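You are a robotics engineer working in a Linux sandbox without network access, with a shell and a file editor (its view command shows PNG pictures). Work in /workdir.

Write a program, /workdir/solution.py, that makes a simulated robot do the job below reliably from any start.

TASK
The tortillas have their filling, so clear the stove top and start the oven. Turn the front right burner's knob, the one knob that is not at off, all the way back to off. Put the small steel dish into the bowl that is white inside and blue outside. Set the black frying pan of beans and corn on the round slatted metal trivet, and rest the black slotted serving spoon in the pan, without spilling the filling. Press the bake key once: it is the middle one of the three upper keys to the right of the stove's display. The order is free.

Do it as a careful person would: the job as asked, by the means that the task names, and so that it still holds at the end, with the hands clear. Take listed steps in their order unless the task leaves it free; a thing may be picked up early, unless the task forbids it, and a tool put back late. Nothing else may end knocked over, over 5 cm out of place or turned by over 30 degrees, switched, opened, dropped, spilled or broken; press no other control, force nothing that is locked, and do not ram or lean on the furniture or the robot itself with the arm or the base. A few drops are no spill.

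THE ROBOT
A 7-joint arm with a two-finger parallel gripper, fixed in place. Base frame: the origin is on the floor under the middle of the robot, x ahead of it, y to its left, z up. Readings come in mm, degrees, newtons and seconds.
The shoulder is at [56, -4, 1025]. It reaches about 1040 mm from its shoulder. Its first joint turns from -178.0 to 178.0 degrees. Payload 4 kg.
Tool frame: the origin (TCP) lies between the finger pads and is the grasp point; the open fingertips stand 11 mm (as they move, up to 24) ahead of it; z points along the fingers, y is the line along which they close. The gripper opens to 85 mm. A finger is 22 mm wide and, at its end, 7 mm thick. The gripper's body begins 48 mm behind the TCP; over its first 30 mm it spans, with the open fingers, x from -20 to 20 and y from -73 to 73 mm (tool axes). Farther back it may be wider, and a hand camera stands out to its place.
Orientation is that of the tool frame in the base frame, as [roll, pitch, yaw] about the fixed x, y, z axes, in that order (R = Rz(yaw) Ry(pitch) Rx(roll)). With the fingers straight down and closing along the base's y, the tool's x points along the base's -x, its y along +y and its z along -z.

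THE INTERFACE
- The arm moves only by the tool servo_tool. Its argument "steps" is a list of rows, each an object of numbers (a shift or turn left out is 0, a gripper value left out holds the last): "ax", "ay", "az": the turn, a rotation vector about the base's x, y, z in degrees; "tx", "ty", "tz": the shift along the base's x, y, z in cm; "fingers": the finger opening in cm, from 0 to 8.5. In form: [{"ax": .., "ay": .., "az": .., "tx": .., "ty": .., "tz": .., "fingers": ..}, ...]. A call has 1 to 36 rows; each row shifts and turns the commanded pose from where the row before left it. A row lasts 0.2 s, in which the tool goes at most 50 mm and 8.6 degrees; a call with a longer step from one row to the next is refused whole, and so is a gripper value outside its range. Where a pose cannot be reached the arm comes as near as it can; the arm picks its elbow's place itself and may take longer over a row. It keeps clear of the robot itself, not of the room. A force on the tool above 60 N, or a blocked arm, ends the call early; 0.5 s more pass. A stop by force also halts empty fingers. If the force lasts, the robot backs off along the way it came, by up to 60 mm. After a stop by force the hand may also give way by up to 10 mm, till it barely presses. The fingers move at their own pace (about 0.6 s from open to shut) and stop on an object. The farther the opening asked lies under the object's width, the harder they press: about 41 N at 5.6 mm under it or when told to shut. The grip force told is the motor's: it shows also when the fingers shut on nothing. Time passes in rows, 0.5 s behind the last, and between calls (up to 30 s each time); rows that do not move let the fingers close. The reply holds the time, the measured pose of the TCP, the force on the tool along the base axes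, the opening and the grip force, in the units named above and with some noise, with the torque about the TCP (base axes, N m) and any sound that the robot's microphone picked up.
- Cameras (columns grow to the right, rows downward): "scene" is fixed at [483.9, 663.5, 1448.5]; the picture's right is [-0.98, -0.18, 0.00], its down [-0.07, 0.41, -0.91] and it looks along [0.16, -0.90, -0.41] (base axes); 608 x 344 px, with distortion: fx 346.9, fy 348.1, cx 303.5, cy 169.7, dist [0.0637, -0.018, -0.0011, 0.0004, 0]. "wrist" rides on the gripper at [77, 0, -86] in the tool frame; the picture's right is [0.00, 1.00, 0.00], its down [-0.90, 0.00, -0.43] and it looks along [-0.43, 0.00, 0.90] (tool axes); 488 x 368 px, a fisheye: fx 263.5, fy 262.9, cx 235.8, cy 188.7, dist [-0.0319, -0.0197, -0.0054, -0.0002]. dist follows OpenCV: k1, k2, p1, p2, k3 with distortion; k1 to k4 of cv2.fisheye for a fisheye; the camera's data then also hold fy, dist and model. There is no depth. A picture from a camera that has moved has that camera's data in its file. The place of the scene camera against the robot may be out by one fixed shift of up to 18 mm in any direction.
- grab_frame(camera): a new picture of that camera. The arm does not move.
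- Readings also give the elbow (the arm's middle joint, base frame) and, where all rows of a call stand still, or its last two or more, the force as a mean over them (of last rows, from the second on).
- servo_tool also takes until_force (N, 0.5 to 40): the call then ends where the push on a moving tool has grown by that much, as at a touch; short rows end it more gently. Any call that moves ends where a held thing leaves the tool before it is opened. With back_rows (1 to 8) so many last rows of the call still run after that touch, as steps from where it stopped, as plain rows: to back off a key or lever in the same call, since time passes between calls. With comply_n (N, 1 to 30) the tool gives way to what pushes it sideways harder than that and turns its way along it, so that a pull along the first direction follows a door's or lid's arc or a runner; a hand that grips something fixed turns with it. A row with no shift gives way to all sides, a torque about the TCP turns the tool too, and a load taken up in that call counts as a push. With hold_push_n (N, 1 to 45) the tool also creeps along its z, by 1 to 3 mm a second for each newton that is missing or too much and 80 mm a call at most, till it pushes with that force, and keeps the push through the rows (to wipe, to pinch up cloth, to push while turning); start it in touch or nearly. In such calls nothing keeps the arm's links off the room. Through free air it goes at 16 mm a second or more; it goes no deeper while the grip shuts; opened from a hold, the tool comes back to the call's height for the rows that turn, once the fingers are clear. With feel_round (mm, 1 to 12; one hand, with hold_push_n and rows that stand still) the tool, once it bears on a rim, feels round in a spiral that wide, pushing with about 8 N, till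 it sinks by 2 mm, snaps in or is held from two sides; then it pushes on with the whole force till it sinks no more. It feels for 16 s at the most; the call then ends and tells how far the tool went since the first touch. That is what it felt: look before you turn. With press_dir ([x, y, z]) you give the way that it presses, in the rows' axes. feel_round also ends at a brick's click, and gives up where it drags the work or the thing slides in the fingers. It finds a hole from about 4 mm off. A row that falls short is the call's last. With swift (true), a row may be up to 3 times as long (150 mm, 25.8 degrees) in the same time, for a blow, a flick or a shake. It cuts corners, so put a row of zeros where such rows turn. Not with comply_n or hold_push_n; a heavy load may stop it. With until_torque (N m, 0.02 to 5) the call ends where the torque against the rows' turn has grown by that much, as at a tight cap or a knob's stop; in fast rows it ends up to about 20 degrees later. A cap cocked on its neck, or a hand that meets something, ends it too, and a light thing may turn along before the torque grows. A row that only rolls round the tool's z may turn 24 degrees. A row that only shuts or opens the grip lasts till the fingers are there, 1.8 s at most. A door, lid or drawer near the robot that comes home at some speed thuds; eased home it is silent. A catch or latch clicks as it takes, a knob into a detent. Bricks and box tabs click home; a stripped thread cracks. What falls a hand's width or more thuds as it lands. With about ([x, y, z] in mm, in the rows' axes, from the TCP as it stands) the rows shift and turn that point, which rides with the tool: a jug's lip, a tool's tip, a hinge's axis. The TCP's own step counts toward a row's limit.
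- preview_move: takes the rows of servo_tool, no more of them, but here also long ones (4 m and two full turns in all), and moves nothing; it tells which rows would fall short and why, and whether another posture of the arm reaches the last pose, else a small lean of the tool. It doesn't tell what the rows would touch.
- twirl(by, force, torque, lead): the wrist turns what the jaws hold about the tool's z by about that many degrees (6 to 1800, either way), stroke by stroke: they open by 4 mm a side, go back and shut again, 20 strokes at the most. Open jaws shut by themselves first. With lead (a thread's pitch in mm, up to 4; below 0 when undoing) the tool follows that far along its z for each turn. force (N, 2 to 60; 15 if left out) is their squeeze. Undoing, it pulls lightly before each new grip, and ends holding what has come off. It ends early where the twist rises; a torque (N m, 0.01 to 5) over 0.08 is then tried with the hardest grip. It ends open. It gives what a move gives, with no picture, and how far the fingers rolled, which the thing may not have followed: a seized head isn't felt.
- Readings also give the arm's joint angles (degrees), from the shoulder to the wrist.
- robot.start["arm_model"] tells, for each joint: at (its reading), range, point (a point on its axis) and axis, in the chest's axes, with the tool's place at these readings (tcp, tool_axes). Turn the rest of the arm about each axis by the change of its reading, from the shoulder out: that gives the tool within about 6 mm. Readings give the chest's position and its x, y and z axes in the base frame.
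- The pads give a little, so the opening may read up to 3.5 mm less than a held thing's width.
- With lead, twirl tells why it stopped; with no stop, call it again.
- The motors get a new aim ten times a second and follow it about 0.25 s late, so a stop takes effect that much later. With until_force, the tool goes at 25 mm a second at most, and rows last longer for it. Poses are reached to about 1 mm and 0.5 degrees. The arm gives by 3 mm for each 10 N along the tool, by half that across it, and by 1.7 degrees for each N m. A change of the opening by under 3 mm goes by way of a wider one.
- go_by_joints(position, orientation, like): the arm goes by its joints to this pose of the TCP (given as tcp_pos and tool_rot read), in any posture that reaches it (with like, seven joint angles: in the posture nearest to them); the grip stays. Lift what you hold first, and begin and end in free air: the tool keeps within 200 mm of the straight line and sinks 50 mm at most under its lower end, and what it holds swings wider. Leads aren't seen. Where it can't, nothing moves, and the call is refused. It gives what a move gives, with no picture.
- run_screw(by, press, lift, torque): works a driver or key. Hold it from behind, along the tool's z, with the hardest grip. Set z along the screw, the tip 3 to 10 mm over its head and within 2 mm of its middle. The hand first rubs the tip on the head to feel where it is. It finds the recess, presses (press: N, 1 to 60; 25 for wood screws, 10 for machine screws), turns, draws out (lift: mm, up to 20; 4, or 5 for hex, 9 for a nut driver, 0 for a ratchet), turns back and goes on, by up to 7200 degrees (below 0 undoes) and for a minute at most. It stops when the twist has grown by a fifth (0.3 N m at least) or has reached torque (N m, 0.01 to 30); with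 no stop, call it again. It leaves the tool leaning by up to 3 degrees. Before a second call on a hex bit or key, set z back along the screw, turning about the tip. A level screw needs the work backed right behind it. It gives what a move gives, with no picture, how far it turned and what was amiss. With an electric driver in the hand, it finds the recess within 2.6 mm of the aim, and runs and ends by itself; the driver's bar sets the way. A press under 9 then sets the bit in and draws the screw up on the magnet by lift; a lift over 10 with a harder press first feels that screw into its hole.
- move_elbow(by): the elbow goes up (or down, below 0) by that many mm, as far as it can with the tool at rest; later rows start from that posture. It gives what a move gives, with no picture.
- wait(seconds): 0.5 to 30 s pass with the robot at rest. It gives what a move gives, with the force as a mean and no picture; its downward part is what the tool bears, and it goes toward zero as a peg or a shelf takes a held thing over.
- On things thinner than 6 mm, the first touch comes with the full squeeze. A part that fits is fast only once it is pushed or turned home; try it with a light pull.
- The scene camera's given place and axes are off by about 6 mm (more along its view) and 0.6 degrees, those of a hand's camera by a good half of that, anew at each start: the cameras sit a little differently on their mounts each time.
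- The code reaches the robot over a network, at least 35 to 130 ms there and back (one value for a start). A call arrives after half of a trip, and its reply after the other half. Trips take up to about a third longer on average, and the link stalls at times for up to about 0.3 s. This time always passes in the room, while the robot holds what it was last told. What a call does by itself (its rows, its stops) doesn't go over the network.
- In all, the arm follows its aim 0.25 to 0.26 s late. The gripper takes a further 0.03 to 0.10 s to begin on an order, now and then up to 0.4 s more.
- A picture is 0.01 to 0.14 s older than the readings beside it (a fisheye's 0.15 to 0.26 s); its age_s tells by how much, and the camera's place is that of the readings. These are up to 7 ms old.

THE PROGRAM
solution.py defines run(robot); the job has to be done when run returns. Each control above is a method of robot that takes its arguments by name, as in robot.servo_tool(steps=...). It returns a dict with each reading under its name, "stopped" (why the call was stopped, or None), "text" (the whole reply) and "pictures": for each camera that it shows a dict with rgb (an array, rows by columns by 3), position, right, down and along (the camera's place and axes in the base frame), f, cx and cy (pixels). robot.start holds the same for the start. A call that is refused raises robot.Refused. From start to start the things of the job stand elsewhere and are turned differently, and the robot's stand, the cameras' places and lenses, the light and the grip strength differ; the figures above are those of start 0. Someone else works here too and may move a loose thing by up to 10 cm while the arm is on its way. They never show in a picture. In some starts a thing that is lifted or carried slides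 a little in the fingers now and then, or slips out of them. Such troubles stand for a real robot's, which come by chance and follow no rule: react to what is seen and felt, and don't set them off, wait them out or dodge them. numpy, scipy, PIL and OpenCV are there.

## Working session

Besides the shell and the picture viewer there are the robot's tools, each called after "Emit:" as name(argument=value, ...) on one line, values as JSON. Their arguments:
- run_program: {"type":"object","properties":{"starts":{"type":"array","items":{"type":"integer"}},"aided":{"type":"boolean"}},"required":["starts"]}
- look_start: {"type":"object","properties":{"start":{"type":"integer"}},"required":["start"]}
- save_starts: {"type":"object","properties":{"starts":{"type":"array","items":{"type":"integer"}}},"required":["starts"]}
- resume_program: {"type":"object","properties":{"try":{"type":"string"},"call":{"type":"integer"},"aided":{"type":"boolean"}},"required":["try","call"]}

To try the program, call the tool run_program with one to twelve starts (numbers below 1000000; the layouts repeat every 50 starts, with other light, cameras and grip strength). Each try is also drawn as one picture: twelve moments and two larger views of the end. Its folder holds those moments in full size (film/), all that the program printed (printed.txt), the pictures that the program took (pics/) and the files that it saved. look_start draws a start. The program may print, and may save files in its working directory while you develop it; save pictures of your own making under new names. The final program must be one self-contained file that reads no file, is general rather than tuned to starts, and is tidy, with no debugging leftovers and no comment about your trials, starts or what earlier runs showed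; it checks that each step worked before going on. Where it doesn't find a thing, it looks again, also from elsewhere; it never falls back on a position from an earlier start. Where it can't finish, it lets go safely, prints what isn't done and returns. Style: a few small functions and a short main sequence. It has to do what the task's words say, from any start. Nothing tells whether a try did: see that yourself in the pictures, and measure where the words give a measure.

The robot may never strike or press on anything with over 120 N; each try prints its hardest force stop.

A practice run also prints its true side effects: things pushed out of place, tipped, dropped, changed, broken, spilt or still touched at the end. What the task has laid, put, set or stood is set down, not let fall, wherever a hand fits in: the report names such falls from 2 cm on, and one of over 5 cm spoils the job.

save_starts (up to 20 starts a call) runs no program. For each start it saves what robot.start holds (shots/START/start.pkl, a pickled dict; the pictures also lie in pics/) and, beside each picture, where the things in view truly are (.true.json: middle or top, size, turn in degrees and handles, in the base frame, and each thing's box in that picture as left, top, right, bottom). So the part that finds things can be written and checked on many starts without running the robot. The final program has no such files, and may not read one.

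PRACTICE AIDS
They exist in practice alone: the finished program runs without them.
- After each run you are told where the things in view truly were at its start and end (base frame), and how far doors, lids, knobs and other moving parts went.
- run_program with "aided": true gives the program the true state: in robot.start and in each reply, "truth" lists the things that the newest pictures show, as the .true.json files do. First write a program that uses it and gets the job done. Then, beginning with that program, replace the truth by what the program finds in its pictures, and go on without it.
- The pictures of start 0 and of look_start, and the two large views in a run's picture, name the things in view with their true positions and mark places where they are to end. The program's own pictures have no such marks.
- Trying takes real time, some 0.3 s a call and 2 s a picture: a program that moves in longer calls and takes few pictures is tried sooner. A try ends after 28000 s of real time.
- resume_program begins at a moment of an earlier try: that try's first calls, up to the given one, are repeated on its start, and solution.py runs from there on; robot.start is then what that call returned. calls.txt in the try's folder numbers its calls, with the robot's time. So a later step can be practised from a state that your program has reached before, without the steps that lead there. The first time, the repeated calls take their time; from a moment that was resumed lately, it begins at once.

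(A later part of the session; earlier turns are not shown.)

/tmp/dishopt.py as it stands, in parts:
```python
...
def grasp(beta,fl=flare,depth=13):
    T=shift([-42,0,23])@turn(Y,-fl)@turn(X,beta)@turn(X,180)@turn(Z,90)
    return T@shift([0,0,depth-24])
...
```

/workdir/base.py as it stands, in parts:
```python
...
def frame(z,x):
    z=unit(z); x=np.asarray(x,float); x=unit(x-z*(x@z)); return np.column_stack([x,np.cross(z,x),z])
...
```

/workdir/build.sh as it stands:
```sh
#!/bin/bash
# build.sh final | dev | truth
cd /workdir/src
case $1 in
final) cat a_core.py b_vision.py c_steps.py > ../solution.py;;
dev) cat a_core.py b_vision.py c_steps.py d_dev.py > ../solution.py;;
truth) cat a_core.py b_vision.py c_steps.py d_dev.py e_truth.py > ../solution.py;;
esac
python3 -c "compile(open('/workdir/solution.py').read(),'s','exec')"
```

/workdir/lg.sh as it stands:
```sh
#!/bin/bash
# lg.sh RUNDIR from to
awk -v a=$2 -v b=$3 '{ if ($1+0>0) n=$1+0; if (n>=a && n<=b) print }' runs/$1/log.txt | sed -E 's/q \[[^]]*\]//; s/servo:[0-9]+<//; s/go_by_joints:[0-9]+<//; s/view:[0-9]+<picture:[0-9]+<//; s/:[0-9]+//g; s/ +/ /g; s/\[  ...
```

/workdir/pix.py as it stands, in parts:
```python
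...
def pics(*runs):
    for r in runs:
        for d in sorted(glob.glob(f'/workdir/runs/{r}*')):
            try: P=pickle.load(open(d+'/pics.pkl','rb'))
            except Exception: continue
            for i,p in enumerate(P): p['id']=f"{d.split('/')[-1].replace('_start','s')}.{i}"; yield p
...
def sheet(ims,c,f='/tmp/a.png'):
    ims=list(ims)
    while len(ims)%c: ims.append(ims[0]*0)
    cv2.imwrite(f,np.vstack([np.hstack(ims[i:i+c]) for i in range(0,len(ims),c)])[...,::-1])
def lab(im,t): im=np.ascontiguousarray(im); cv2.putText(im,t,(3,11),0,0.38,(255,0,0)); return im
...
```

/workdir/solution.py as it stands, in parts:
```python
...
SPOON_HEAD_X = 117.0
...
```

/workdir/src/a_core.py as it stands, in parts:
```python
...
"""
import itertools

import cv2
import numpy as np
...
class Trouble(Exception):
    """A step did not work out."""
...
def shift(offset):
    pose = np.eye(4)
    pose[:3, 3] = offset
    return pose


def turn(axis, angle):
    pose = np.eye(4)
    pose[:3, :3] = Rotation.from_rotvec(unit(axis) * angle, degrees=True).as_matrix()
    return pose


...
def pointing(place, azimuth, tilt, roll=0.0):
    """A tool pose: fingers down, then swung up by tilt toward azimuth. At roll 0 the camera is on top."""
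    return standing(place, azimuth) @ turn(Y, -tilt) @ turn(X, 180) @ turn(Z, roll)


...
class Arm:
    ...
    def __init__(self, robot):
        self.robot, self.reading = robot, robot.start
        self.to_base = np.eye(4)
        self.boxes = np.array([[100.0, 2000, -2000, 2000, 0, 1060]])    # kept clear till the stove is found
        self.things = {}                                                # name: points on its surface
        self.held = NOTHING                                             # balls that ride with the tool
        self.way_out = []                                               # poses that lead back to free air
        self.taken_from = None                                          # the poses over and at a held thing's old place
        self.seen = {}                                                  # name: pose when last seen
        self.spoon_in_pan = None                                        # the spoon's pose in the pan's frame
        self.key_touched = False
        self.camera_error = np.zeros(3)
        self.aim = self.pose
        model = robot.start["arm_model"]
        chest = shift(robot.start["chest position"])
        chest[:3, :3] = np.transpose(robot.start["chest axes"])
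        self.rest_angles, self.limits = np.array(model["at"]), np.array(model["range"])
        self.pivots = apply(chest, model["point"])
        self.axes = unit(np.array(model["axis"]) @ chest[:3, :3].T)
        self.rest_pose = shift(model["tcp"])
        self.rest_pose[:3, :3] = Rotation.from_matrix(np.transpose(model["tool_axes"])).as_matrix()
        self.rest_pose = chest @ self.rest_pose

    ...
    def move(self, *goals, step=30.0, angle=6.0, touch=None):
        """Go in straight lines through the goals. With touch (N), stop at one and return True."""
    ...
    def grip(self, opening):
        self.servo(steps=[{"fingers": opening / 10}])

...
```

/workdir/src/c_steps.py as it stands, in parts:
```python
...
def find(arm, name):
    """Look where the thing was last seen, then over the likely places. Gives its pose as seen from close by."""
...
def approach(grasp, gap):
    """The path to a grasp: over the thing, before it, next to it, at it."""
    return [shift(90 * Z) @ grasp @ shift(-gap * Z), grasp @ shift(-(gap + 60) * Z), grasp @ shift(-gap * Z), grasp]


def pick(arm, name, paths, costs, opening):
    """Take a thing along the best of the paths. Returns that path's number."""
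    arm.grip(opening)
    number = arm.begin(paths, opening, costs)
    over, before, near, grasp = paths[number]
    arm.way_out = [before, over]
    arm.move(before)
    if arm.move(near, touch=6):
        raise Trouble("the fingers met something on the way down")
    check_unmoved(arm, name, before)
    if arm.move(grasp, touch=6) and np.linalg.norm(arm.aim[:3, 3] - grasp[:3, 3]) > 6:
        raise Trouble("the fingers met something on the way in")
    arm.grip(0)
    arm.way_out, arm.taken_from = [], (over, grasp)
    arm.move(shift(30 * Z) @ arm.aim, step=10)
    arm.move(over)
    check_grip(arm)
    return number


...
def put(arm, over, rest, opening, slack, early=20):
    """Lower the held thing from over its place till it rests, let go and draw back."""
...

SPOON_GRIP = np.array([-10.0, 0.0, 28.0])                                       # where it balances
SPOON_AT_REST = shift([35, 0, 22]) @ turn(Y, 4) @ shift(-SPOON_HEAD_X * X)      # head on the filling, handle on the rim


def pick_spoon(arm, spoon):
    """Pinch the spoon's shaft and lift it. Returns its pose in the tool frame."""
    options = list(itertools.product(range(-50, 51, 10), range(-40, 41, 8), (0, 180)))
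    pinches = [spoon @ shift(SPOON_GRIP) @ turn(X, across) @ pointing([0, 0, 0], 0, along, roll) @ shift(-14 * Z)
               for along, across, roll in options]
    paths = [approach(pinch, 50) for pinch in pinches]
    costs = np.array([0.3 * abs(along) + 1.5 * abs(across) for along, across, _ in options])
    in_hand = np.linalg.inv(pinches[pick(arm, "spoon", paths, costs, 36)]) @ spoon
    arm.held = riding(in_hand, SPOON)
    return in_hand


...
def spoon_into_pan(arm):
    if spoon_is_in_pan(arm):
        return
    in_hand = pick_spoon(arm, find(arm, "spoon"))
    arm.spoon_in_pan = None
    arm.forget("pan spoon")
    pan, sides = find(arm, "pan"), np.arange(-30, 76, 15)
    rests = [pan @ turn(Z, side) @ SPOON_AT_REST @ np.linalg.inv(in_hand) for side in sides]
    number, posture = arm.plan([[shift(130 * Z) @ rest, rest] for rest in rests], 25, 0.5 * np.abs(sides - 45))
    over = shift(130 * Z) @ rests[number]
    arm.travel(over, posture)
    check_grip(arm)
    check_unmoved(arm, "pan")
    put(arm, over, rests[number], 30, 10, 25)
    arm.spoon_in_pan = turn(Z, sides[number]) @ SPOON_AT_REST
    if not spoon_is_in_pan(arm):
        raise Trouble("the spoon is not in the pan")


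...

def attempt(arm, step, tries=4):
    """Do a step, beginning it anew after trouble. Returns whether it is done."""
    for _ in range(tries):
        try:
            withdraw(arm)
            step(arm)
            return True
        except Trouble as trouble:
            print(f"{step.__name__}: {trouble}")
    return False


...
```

```bash
cd /workdir; ./lg.sh 026_start111 78 95 260; echo ------; ./lg.sh 026_start111 143 175 260
```

```text
78 go_by t133 [392.2 264.3 1055.3] e F [-0.7 -1. -0.7] w 21.9 0.1 travel<begin<pick<pick_dish<dish_into_bowl
79 go_by t136 [388.4 271.2 1048. ] e F [0.5 -0.4 0. ] w 21.9 0.0 travel<begin<pick<pick_dish<dish_into_bowl
80 go_by t138 [394.4 267.8 1050. ] e F [-0.8 0.8 0.2] w 21.9 0.2 travel<begin<pick<pick_dish<dish_into_bowl
81 go_by t140 [407.4 247.8 1060.1] e F [-0.6 0.4 0.5] w 21.9 0.0 travel<begin<pick<pick_dish<dish_into_bowl
82 servo t142 [373. 216.5 1009.4] e F [0.3 -0. 0.6] w 21.9 0.0 move<pick<pick_dish<dish_into_bowl
83 servo t144 [407.5 248.1 970.1] e F [0.1 -0.1 0. ] w 21.9 0.2 move<pick<pick_dish<dish_into_bowl
84 PIC 19 wrist sighting<check_unmoved<pick<pick_dish<dish_into_bowl
#S spot_dish pic 19 0.56 ok 474.4 258.4 912.0 0.0 err -2.6 -1.1 0.0
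85 servo t147 [429.9 269. 942.5] e F [-0.4 0.2 1.7] w 21.9 0.1 move<pick<pick_dish<dish_into_bowl
86 servo t148 [429.8 269.1 942.3] e F [0.1 0.8 0. ] w 5.9 36.4 grip<pick<pick_dish<dish_into_bowl
87 servo t149 [428.5 269.4 974.9] e F [0. 0.2 0.4] w 5.9 2.0 move<pick<pick_dish<dish_into_bowl
88 servo t150 [423.3 260.8 1005.2] e F [-0.1 -0.9 3. ] w 0.0 29.9 stopped in row 3: the held thing left the tool; the commanded pose is move<pick<pick_dish<dish_into_bowl
## TROUBLE a move was stopped: stopped in row 3: the held thing left the tool;  call 88 move<pick<pick_dish<dish_into_bowl
89 go_by t154 [342.8 8.4 1105.2] e F [-1. 0.5 -1.1] w 0.0 29.7 travel<begin<face<find<dish_is_in_bowl<dish_into_bowl
90 go_by t156 [194.9 -240. 1136.8] e F [-0.1 -0.4 0.8] w 0.0 30.1 travel<begin<face<find<dish_is_in_bowl<dish_into_bowl
91 go_by t158 [-92.8 -443.8 1063.3] e F [-0.3 -0.1 0.5] w 0.0 30.1 travel<begin<face<find<dish_is_in_bowl<dish_into_bowl
92 PIC 20 wrist sighting<find<dish_is_in_bowl<dish_into_bowl
#S spot_bowl pic 20 0.80 ok 33.5 -544.8 915.0 140.3 err 0.3 -0.2 0.0
93 go_by t162 [-27. -432.8 1069.2] e F [-0.6 0.1 0.2] w 0.0 29.8 travel<begin<face<dish_is_in_bowl<dish_into_bowl
94 go_by t164 [0.3 -433.4 1069.9] e F [0.2 -1. 0.6] w 0.0 30.2 travel<begin<face<dish_is_in_bowl<dish_into_bowl
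95 go_by t166 [1.9 -459.4 1089.4] e F [-0.2 0.9 -1.2] w 0.0 30.5 travel<begin<face<dish_is_in_bowl<dish_into_bowl
------
143 servo t261 [197.9 -352.7 1157.7] e F [0.2 -0.4 0.5] w 36.1 0.0 grip<pick<pick_spoon<spoon_into_pan
144 go_by t265 [122.4 -321.5 1159.1] e F [-0.1 0. 0. ] w 36.1 0.0 travel<begin<pick<pick_spoon<spoon_into_pan
145 go_by t267 [147. -335.1 1130.6] e F [0.5 0.7 0.2] w 36.1 0.1 travel<begin<pick<pick_spoon<spoon_into_pan
146 go_by t269 [258.5 -359.3 1081.3] e F [0.5 0.2 -0.1] w 36.1 0.1 travel<begin<pick<pick_spoon<spoon_into_pan
147 servo t270 [258.7 -322.6 1035.7] e F [0. 0.6 0. ] w 36.1 0.0 move<pick<pick_spoon<spoon_into_pan
148 servo t273 [259. -361. 990.4] e F [-0.5 0.7 0.1] w 36.1 0.0 move<pick<pick_spoon<spoon_into_pan
149 PIC 31 wrist sighting<check_unmoved<pick<pick_spoon<spoon_into_pan
#S spot_spoon pic 31 0.73 ok 259.1 -406.8 915.0 -89.9 err 0.5 2.2 0.2
150 servo t278 [259.4 -390.5 951.1] e F [0.3 0.6 -0.4] w 36.1 0.0 move<pick<pick_spoon<spoon_into_pan
151 servo t279 [259.5 -390.4 951.1] e F [0.5 -0.3 0.7] w 17.1 38.0 grip<pick<pick_spoon<spoon_into_pan
152 servo t280 [258.4 -390.8 983. ] e F [-0.4 0. -0.6] w 17.1 38.0 move<pick<pick_spoon<spoon_into_pan
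153 servo t282 [256.4 -360. 1081.9] e F [0.3 0.1 -0.7] w 0.1 30.1 move<pick<pick_spoon<spoon_into_pan
## TROUBLE the fingers are empty call 153 check_grip<pick<pick_spoon<spoon_into_pan
## MOVED black slotted spoon [226.5 -406.9 949. ] [203.5 -407.9 930. ] -99.0 -92.0 179 call 154
154 go_by t284 [256.6 -359.7 1081.9] e F [-0.6 -0.1 0.5] w 0.1 30.0 the held thing left the tool; the commanded pose is now the measured o travel<begin<face<find<spoon_is_in_pan<spoon_into_pan
## TROUBLE a move was stopped: the held thing left the tool;  call 154 travel<begin<face<find<spoon_is_in_pan<spoon_into_pan
155 go_by t287 [149.5 -201.5 1195.5] e F [0.2 -0.5 0.4] w 0.1 29.9 travel<begin<face<find<spoon_is_in_pan<spoon_into_pan
156 go_by t290 [100.1 -19. 1260.6] e F [0.3 0.3 0.4] w 0.1 30.7 travel<begin<face<find<spoon_is_in_pan<spoon_into_pan
157 go_by t292 [132.7 63.8 1250.8] e F [0.4 0.2 0.4] w 0.1 30.7 travel<begin<face<find<spoon_is_in_pan<spoon_into_pan
158 PIC 32 wrist sighting<find<spoon_is_in_pan<spoon_into_pan
#S spot_pan pic 32 0.76 ok 179.4 54.7 946.0 -95.4 err -1.2 0.6 0.2
159 go_by t295 [197.3 -350.8 1158.4] e F [-0.5 0.2 -0.6] w 0.1 30.9 travel<begin<face<find<spoon_into_pan
160 PIC 33 wrist sighting<find<spoon_into_pan
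#S spot_spoon pic 33 0.83 ok 202.9 -411.4 915.0 -92.6 err -0.6 -3.5 -0.3
161 go_by t299 [145.1 -348.1 1158.8] e F [-0.3 0.1 0.4] w 0.1 30.2 travel<begin<face<find<spoon_into_pan
162 PIC 34 wrist sighting<find<spoon_into_pan
#S spot_spoon pic 34 0.89 ok 201.8 -410.2 915.0 -92.5 err -1.7 -2.3 -0.2
163 servo t302 [145.3 -347.9 1158.1] e F [-0.1 0. -0.5] w 36.0 0.1 grip<pick<pick_spoon<spoon_into_pan
164 go_by t306 [176.8 -361. 1119.6] e F [-0. -0.1 0.4] w 36.0 0.1 travel<begin<pick<pick_spoon<spoon_into_pan
165 go_by t308 [204. -368. 1088.] e F [0.6 -0.3 0.6] w 36.0 0.0 travel<begin<pick<pick_spoon<spoon_into_pan
166 servo t309 [205. -337. 1048.2] e F [-0.7 -0.1 -1.1] w 36.0 0.0 move<pick<pick_spoon<spoon_into_pan
167 servo t312 [204. -368.3 997.9] e F [0.6 -0.2 -1. ] w 36.0 0.0 move<pick<pick_spoon<spoon_into_pan
168 PIC 35 wrist sighting<check_unmoved<pick<pick_spoon<spoon_into_pan
#S spot_spoon pic 35 0.78 ok 203.2 -409.8 915.0 -92.2 err -0.3 -1.9 0.1
169 servo t316 [201.4 -392.3 953.8] e F [0.9 -0. -0.1] w 36.0 0.1 move<pick<pick_spoon<spoon_into_pan
170 servo t317 [201.5 -392.1 954. ] e F [0.3 -0.2 -0.2] w 0.0 30.2 grip<pick<pick_spoon<spoon_into_pan
171 servo t318 [202. -393. 984.2] e F [0.3 0.4 0.7] w 0.0 30.0 move<pick<pick_spoon<spoon_into_pan
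172 servo t320 [203.9 -368. 1087.9] e F [0.1 -0.4 0.2] w 0.0 30.6 move<pick<pick_spoon<spoon_into_pan
## TROUBLE the fingers are empty call 172 check_grip<pick<pick_spoon<spoon_into_pan
173 go_by t323 [217.8 -145.8 1188.7] e F [-0.6 -0.3 0. ] w 0.0 30.3 travel<begin<face<find<spoon_is_in_pan<spoon_into_pan
174 go_by t325 [132.8 64.8 1250.9] e F [0.6 0.6 0.3] w 0.0 30.3 travel<begin<face<find<spoon_is_in_pan<spoon_into_pan
175 PIC 36 wrist sighting<find<spoon_is_in_pan<spoon_into_pan
#S spot_pan pic 36 0.77 ok 179.3 54.1 946.0 -95.4 err -1.3 -0.0 0.2
```

```bash
cd /workdir; ./lg.sh 026_start217 120 135 230; echo; ./lg.sh 026_start111 176 420 200 | grep -E "##|#S spot_spoon|grip<"; cat runs/026_start111/printed.txt; ls runs/026_start111; cat pix.py
```

```text
120 go_by t219 [213.2 -474.6 1081.9] e F [-0.1 -0.2 -0.5] w 35.9 0.1 travel<begin<pick<pick_spoon<spoon_into_pan
121 servo t221 [209.6 -435.1 1038.6] e F [0.7 0. 0.5] w 35.9 0.0 move<pick<pick_spoon<spoon_into_pan
122 servo t224 [212.1 -473.5 993.2] e F [-0. 0.5 0. ] w 35.9 0.0 move<pick<pick_spoon<spoon_into_pan
123 PIC 27 wrist sighting<check_unmoved<pick<pick_spoon<spoon_into_pan
#S spot_spoon pic 27 0.76 ok 215.6 -519.6 915.0 -87.2 err 0.4 4.3 -0.1
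124 servo t228 [213.9 -505. 953.5] e F [-0. 0.5 -0.7] w 35.9 0.0 move<pick<pick_spoon<spoon_into_pan
125 servo t229 [213.8 -505.1 954.5] e F [-0.4 0.5 -0.2] w 16.5 37.7 grip<pick<pick_spoon<spoon_into_pan
126 servo t230 [214.4 -505.6 984.7] e F [0.3 -0.8 -0.2] w 0.0 30.0 move<pick<pick_spoon<spoon_into_pan
127 servo t231 [214. -505.5 990.4] e F [-0.6 1.1 1.8] w 0.0 30.0 stopped in row 2: the held thing left the tool; the commanded pose is move<pick<pick_spoon<spoon_into_pan
## TROUBLE a move was stopped: stopped in row 2: the held thing left the tool;  call 127 move<pick<pick_spoon<spoon_into_pan
128 go_by t234 [166.3 -381.8 1103.6] e F [-0.1 -1. 0. ] w 0.0 30.4 travel<begin<face<find<spoon_is_in_pan<spoon_into_pan
129 go_by t237 [121.7 -64.9 1246. ] e F [-0.9 0.4 0.1] w 0.0 30.2 travel<begin<face<find<spoon_is_in_pan<spoon_into_pan
130 go_by t239 [131.9 63.2 1250.7] e F [0.3 -0.2 0.1] w 0.0 30.8 travel<begin<face<find<spoon_is_in_pan<spoon_into_pan
131 PIC 28 wrist sighting<find<spoon_is_in_pan<spoon_into_pan
#S spot_pan pic 28 0.79 ok 180.4 53.3 946.0 -95.5 err -1.6 1.4 -0.2
132 go_by t243 [226.7 -273. 1180. ] e F [0.4 -0.3 0.6] w 0.0 30.7 travel<begin<face<find<spoon_into_pan
133 go_by t244 [169.8 -462.7 1109.3] e F [0.2 -0.8 -0.3] w 0.0 30.4 travel<begin<face<find<spoon_into_pan
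134 PIC 29 wrist sighting<find<spoon_into_pan
#S spot_spoon pic 29 0.84 ok 220.9 -526.8 915.0 -84.4 err -0.3 0.1 -0.6
135 servo t248 [169.9 -462.7 1110.1] e F [0.4 -0.4 0.8] w 35.7 0.1 grip<pick<pick_spoon<spoon_into_pan

#S spot_spoon pic 37 0.88 ok 202.4 -410.7 915.0 -92.4 err -1.2 -2.8 -0.1
178 servo t332 [144.7 -346.6 1158.1] e F [-0.9 0.2 0.6] w 36.0 0.0 grip<pick<pick_spoon<spoon_into_pan
#S spot_spoon pic 38 0.78 ok 203.2 -410.6 915.0 -92.2 err -0.3 -2.7 0.1
185 servo t346 [203.2 -394.3 954.8] e F [0.5 0.2 0. ] w 0.0 30.5 grip<pick<pick_spoon<spoon_into_pan
## TROUBLE the fingers are empty call 187 check_grip<pick<pick_spoon<spoon_into_pan
197 servo t371 [28.5 -232.2 1139.9] e F [0.8 -0.3 0.2] w 85.1 0.1 grip<reach_round_handle<carry_pan<pan_onto_trivet
244 servo t448 [453.6 191.9 1170.6] e F [-0.2 -0.8 0.2] w 49.8 0.1 grip<find_key<press_bake_key
247 servo t451 [515. 193.2 1154.7] e F [0.1 0.6 -0.5] w 0.1 30.8 grip<press_bake_key
#S spot_spoon pic 56 0.80 ok 201.2 -410.2 915.0 -91.6 err -2.3 -2.3 0.7
264 servo t483 [144.4 -348.1 1158.1] e F [-0.4 0.2 0.8] w 36.3 0.1 grip<pick<pick_spoon<spoon_into_pan
## TROUBLE the arm finds no free way there call 264 plan<begin<pick<pick_spoon<spoon_into_pan
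#S spot_spoon pic 58 0.79 ok 201.3 -410.6 915.0 -91.6 err -2.2 -2.7 0.7
269 servo t493 [142.8 -346.5 1158.2] e F [-0.8 -0.9 -0.5] w 36.3 0.1 grip<pick<pick_spoon<spoon_into_pan
## TROUBLE the arm finds no free way there call 269 plan<begin<pick<pick_spoon<spoon_into_pan
dish_into_bowl: a move was stopped: stopped in row 3: the held thing left the tool; the commanded pose is now the measured one
spoon_into_pan: the fingers are empty
spoon_into_pan: a move was stopped: the held thing left the tool; the commanded pose is now the measured one
spoon_into_pan: the fingers are empty
spoon_into_pan: the fingers are empty
spoon_into_pan: the arm finds no free way there
spoon_into_pan: the arm finds no free way there
Not done: spoon_into_pan
calls.txt
film
film.png
log.txt
pics
pics.pkl
printed.txt
solution.py
"""labelled pictures from the runs"""
import pickle,glob,numpy as np,cv2
def pics(*runs):
    for r in runs:
        for d in sorted(glob.glob(f'/workdir/runs/{r}*')):
            try: P=pickle.load(open(d+'/pics.pkl','rb'))
            except Exception: continue
            for i,p in enumerate(P): p['id']=f"{d.split('/')[-1].replace('_start','s')}.{i}"; yield p
def toK(p,x): B=np.linalg.inv(p['to_base']); return B[:3,:3]@np.array(x,float)+B[:3,3]
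def sheet(ims,c,f='/tmp/a.png'):
    ims=list(ims)
    while len(ims)%c: ims.append(ims[0]*0)
    cv2.imwrite(f,np.vstack([np.hstack(ims[i:i+c]) for i in range(0,len(ims),c)])[...,::-1])
def lab(im,t): im=np.ascontiguousarray(im); cv2.putText(im,t,(3,11),0,0.38,(255,0,0)); return im
import os,offline
np.set_printoptions(suppress=True,precision=1,linewidth=200)
G=offline.load('a_core','b_vision')
def cal(p):
    v=G['View'](p['data'],np.linalg.inv(p['to_base']@p['tcp']))
    pl,sc=G['fingertips'](p['w']).fit(v,G['grid']([0,0,0,0],[10,10,12,0],[2,2,2,0]),[2,2,2,0])
    return -pl[:3],sc
def labelled(*runs):
    """pictures with p['view'] (calibrated, hand hidden) in the true kitchen frame"""
    import data
    C=pickle.load(open('/workdir/cal.pkl','rb')) if os.path.exists('/workdir/cal.pkl') else {}
    by={}
    for p in pics(*runs): by.setdefault(p['id'].split('.')[0],[]).append(p)
    for r,L in by.items():
        s=int(r.split('s')[1])
        if s not in C:
            E=[cal(p) for p in L if p['cam']=='wrist' and p['w']>45 and any(k in p['where'] for k in('find_key','find_bowl','calibrate'))][:8]
            C[s]=np.median([e for e,sc in E if sc>.55],0); pickle.dump(C,open('/workdir/cal.pkl','wb'))
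        K=G['standing'](*data.Kframe(s))
        for p in L:
            p['tcp']=np.linalg.inv(K)@p['to_base']@p['tcp']; p['to_base']=K; p['s']=s; p['cal']=C[s]
            yield p
def view(p,g=None):
    g=g or G
    v=g['View'](p['data'],np.linalg.inv(p['to_base']))
    if p['cam']=='wrist':
        v.position+=p['tcp'][:3,:3]@p['cal']
        for q in g['surfaces'](np.vstack([g['finger_balls'](p['w']),p.get('held',np.zeros((0,4)))])): v.hide(g['apply'](p['tcp'],q))
    return v
def ortho(v,o,ex,ey,w,h,s,step=0,gam=.7):
    u,t=np.meshgrid((np.arange(w)-(w-1)/2)*s,(np.arange(h)-(h-1)/2)*s)
    c,r=np.nan_to_num(v.project(np.asarray(o,float)+u[...,None]*np.asarray(ex,float)+t[...,None]*np.asarray(ey,float)),nan=-9)
    im=cv2.remap(v.data['rgb'],c.astype(np.float32),r.astype(np.float32),cv2.INTER_CUBIC); im=(255*(im/255.)**gam).astype(np.uint8)
    if step:
        for k in range(-60,61):
            a=int(round(k*step/s+(w-1)/2)); b=int(round(k*step/s+(h-1)/2))
            if k%2==0: cv2.putText(im,str(k*step),(a-10,h-4),0,0.3,(255,0,0)); cv2.putText(im,str(k*step),(2,b+3),0,0.3,(255,0,0))
            for j in range(-60,61): cv2.circle(im,(a,int(round(j*step/s+(h-1)/2))),1,(0,255,0) if k and j else (255,0,0),-1)
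    return im
def overlay(v,pts=(),S=1,col=(255,0,0),im=None,mask=True):
    if im is None:
        im=v.data['rgb'].copy()
        if mask: im[v.hidden>0]=im[v.hidden>0]//2+np.array([0,60,0],np.uint8)
        im=cv2.resize(im,None,fx=S,fy=S,interpolation=cv2.INTER_CUBIC)
    if len(pts):
      for q in np.transpose(v.project(np.asarray(pts,float))):
        if np.isfinite(q[0]): cv2.circle(im,tuple(np.round((q+.5)*S-.5).astype(int)),1,col,-1)
    return im
def shots():
    import data
    from scipy.spatial.transform import Rotation
    for s in range(40):
        st=data.start(s); K=G['standing'](*data.Kframe(s)); T=G['shift'](st['tcp_pos']); T[:3,:3]=Rotation.from_euler('xyz',st['tool_rot'],degrees=True).as_matrix()
        p=dict(id=f'shot{s}',s=s,cam='wrist',data=st['pictures']['wrist'],to_base=K,tcp=np.linalg.inv(K)@T,w=st['gripper_width'],truth=data.truth(s),known=data.truth(s),where='start',cal=np.zeros(3),scene=st['pictures']['scene'])
        yield p
def devview(p,g=None):
    """the view as the program had it (new runs)"""
    g=g or G
    v=g['View'](p['data'],np.linalg.inv(p['to_base']))
    if p['cam']=='wrist':
        v.position+=p['tcp'][:3,:3]@p['err']
        for q in g['surfaces'](np.vstack([g['finger_balls'](p['w']),p['held']])): v.hide(g['apply'](p['tcp'],q))
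    return v
```

```bash
cd /workdir; cat > t.py <<'E'
from pix import *
P=list(pics('026_start111'))
ims=[]
for i in (30,31,34,35):
    p=P[i]; ims.append(lab(cv2.resize(p['data']['rgb'],None,fx=1.5,fy=1.5),p['id']))
    print(i,p['known']['black slotted spoon'])
sheet(ims,2)
E
OMP_NUM_THREADS=1 timeout 100 python3 t.py; cat runs/026_start111/calls.txt | sed -n 150,156p | cut -c1-400
```

```text
30 {'name': 'black slotted spoon', 'centre': [630.0, -565.0, 930.0], 'size': [346.0, 82.0, 32.0], 'yaw': -90.0, 'tilt': 0, 'foot_top_z': [913.0, 947.0], 'handles': [[630.0, -460.0, 929.0]]}
31 {'name': 'black slotted spoon', 'centre': [630.0, -565.0, 930.0], 'size': [346.0, 82.0, 32.0], 'yaw': -90.0, 'tilt': 0, 'foot_top_z': [913.0, 947.0], 'handles': [[630.0, -460.0, 929.0]]}
34 {'name': 'black slotted spoon', 'centre': [575.0, -564.0, 930.0], 'size': [346.0, 82.0, 32.0], 'yaw': -92.0, 'tilt': 179, 'foot_top_z': [912.0, 949.0], 'handles': [[579.0, -459.0, 928.0]]}
35 {'name': 'black slotted spoon', 'centre': [575.0, -564.0, 930.0], 'size': [346.0, 82.0, 32.0], 'yaw': -92.0, 'tilt': 179, 'foot_top_z': [912.0, 949.0], 'handles': [[579.0, -459.0, 928.0]]}
150 277.9 s servo_tool
151 278.9 s servo_tool
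152 280.3 s servo_tool
153 281.9 s servo_tool
154 283.7 s go_by_joints
155 287.1 s go_by_joints
156 289.6 s go_by_joints
```

View /tmp/a.png

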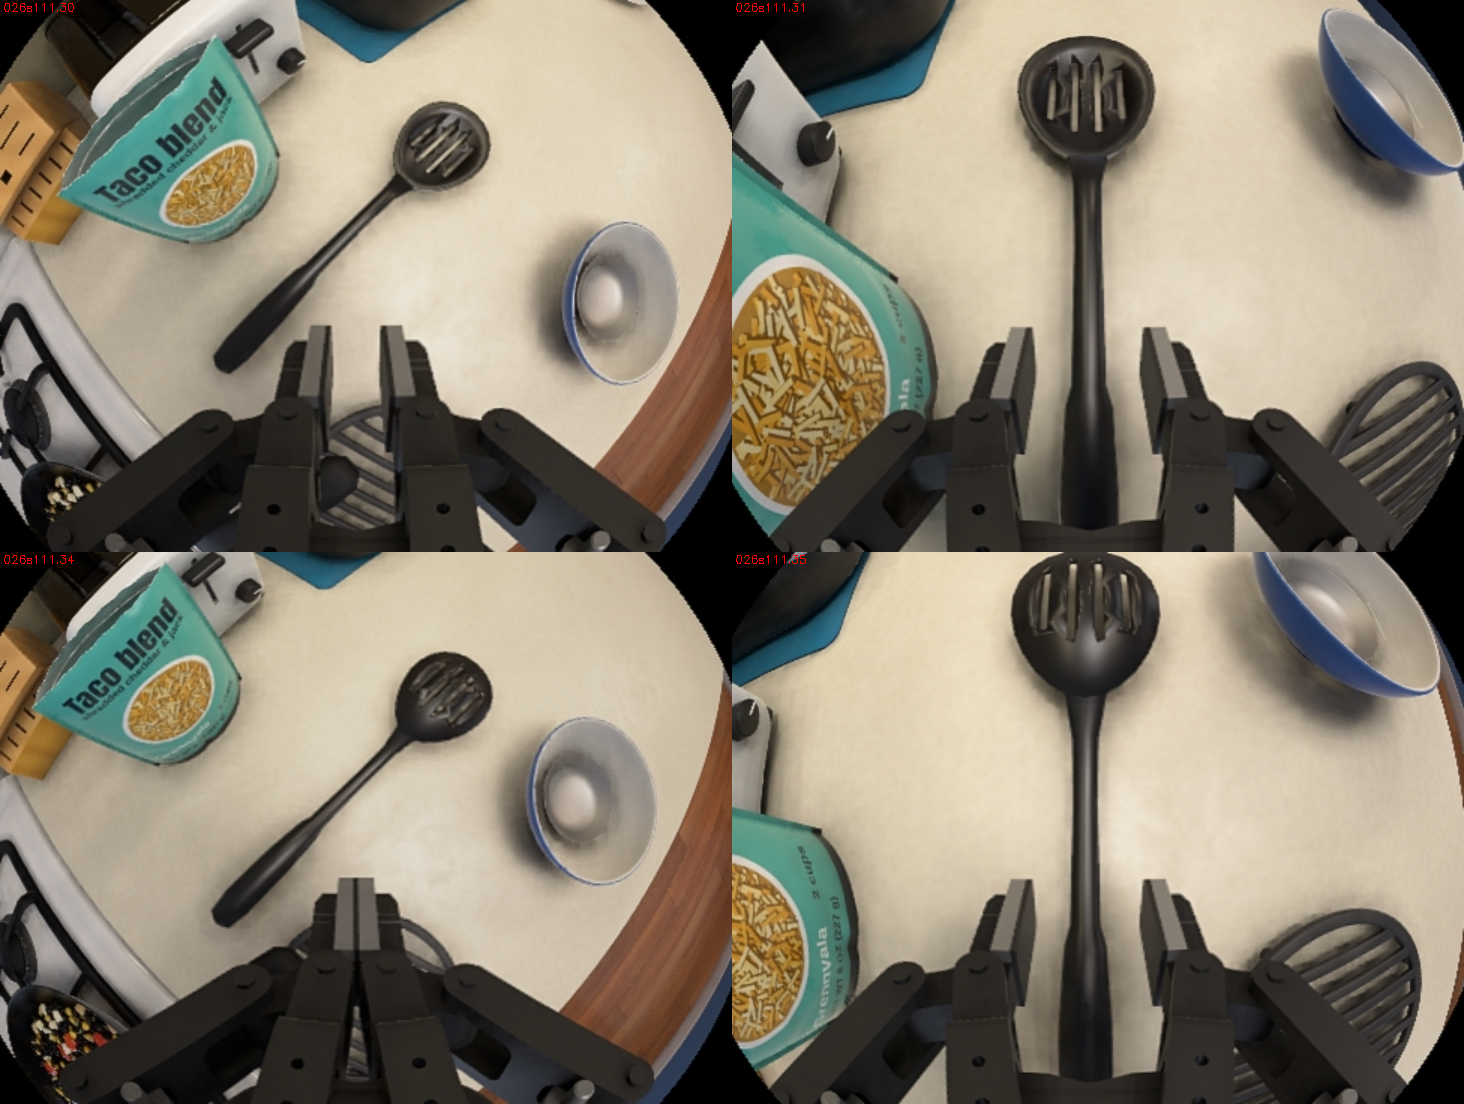

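```bash
cd /workdir; cp -r src src_ctx3
python3 - <<'E'
import re
p='/workdir/src/c_steps.py'; s=open(p).read()
s=s.replace('''    if arm.move(grasp, touch=6) and np.linalg.norm(arm.aim[:3, 3] - grasp[:3, 3]) > 6:
        raise Trouble("the fingers met something on the way in")
    arm.grip(0)
    arm.way_out, arm.taken_from = [], (over, grasp)
''','''    if arm.move(grasp, touch=6) and np.linalg.norm(arm.aim[:3, 3] - grasp[:3, 3]) > 6:
        raise Trouble("the fingers met something on the way in")
    arm.grip(0)
    if arm.opening < 1.5:
        arm.misses[name] += 1
        arm.grip(opening)
        raise Trouble("the fingers shut on nothing")
    arm.way_out, arm.taken_from = [], (over, grasp)
''')
s=s.replace('''SPOON_GRIP = np.array([-10.0, 0.0, 28.0])                                       # where it balances
SPOON_AT_REST = shift([35, 0, 22]) @ turn(Y, 4) @ shift(-SPOON_HEAD_X * X)      # head on the filling, handle on the rim
''','''# Where to pinch it and how wide to open: at the shaft, where it balances; or, as the shaft lies flat
# on the counter when the spoon is on its back, at the handle.
SPOON_GRIPS = [([-10, 0, 28], 36), ([-105, 0, 15], 44)]
SPOON_AT_REST = shift([35, 0, 22]) @ turn(Y, 4) @ shift(-SPOON_HEAD_X * X)      # head on the filling, handle on the rim
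''')
s=s.replace('''    """Pinch the spoon's shaft and lift it. Returns its pose in the tool frame."""
    options = list(itertools.product(range(-50, 51, 10), range(-40, 41, 8), (0, 180)))
    pinches = [spoon @ shift(SPOON_GRIP) @ turn(X, across) @ pointing([0, 0, 0], 0, along, roll) @ shift(-14 * Z)
               for along, across, roll in options]
    paths = [approach(pinch, 50) for pinch in pinches]
    costs = np.array([0.3 * abs(along) + 1.5 * abs(across) for along, across, _ in options])
    in_hand = np.linalg.inv(pinches[pick(arm, "spoon", paths, costs, 36)]) @ spoon
''','''    """Pinch the spoon and lift it. Returns its pose in the tool frame."""
    place, opening = SPOON_GRIPS[arm.misses["spoon"] % 2]
    options = list(itertools.product(range(-50, 51, 10), range(-40, 41, 8), (0, 180), (14, 20)))
    pinches = [spoon @ shift(place) @ turn(X, across) @ pointing([0, 0, 0], 0, along, roll) @ shift(-back * Z)
               for along, across, roll, back in options]
    paths = [approach(pinch, 50) for pinch in pinches]
    costs = np.array([0.3 * abs(along) + 1.5 * abs(across) + 12 * (back - 14) for along, across, _, back in options])
    in_hand = np.linalg.inv(pinches[pick(arm, "spoon", paths, costs, opening)]) @ spoon
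''')
s=s.replace('''    pan, sides = find(arm, "pan"), np.arange(-30, 76, 15)
''','''    pan, sides = arm.seen["pan"], np.arange(-30, 76, 15)
''')
s=s.replace('''    put(arm, over, rests[number], 30, 10, 25)
''','''    put(arm, over, rests[number], arm.opening + 13, 18, 25)
''')
s=s.replace("def attempt(arm, step, tries=4):","def attempt(arm, step, tries=6):")
open(p,'w').write(s)
p='/workdir/src/a_core.py'; s=open(p).read()
s=s.replace("import itertools\n","import itertools\nfrom collections import Counter\n")
s=s.replace('''        self.spoon_in_pan = None ''','''        self.misses = Counter()                                         # name: how often a pinch has missed it
        self.spoon_in_pan = None ''')
open(p,'w').write(s)
E
./build.sh dev; grep -n "misses" solution.py
```

```text
168:        self.misses = Counter()                                         # name: how often a pinch has missed it
884:        arm.misses[name] += 1
1054:    place, opening = SPOON_GRIPS[arm.misses["spoon"] % 2]
```

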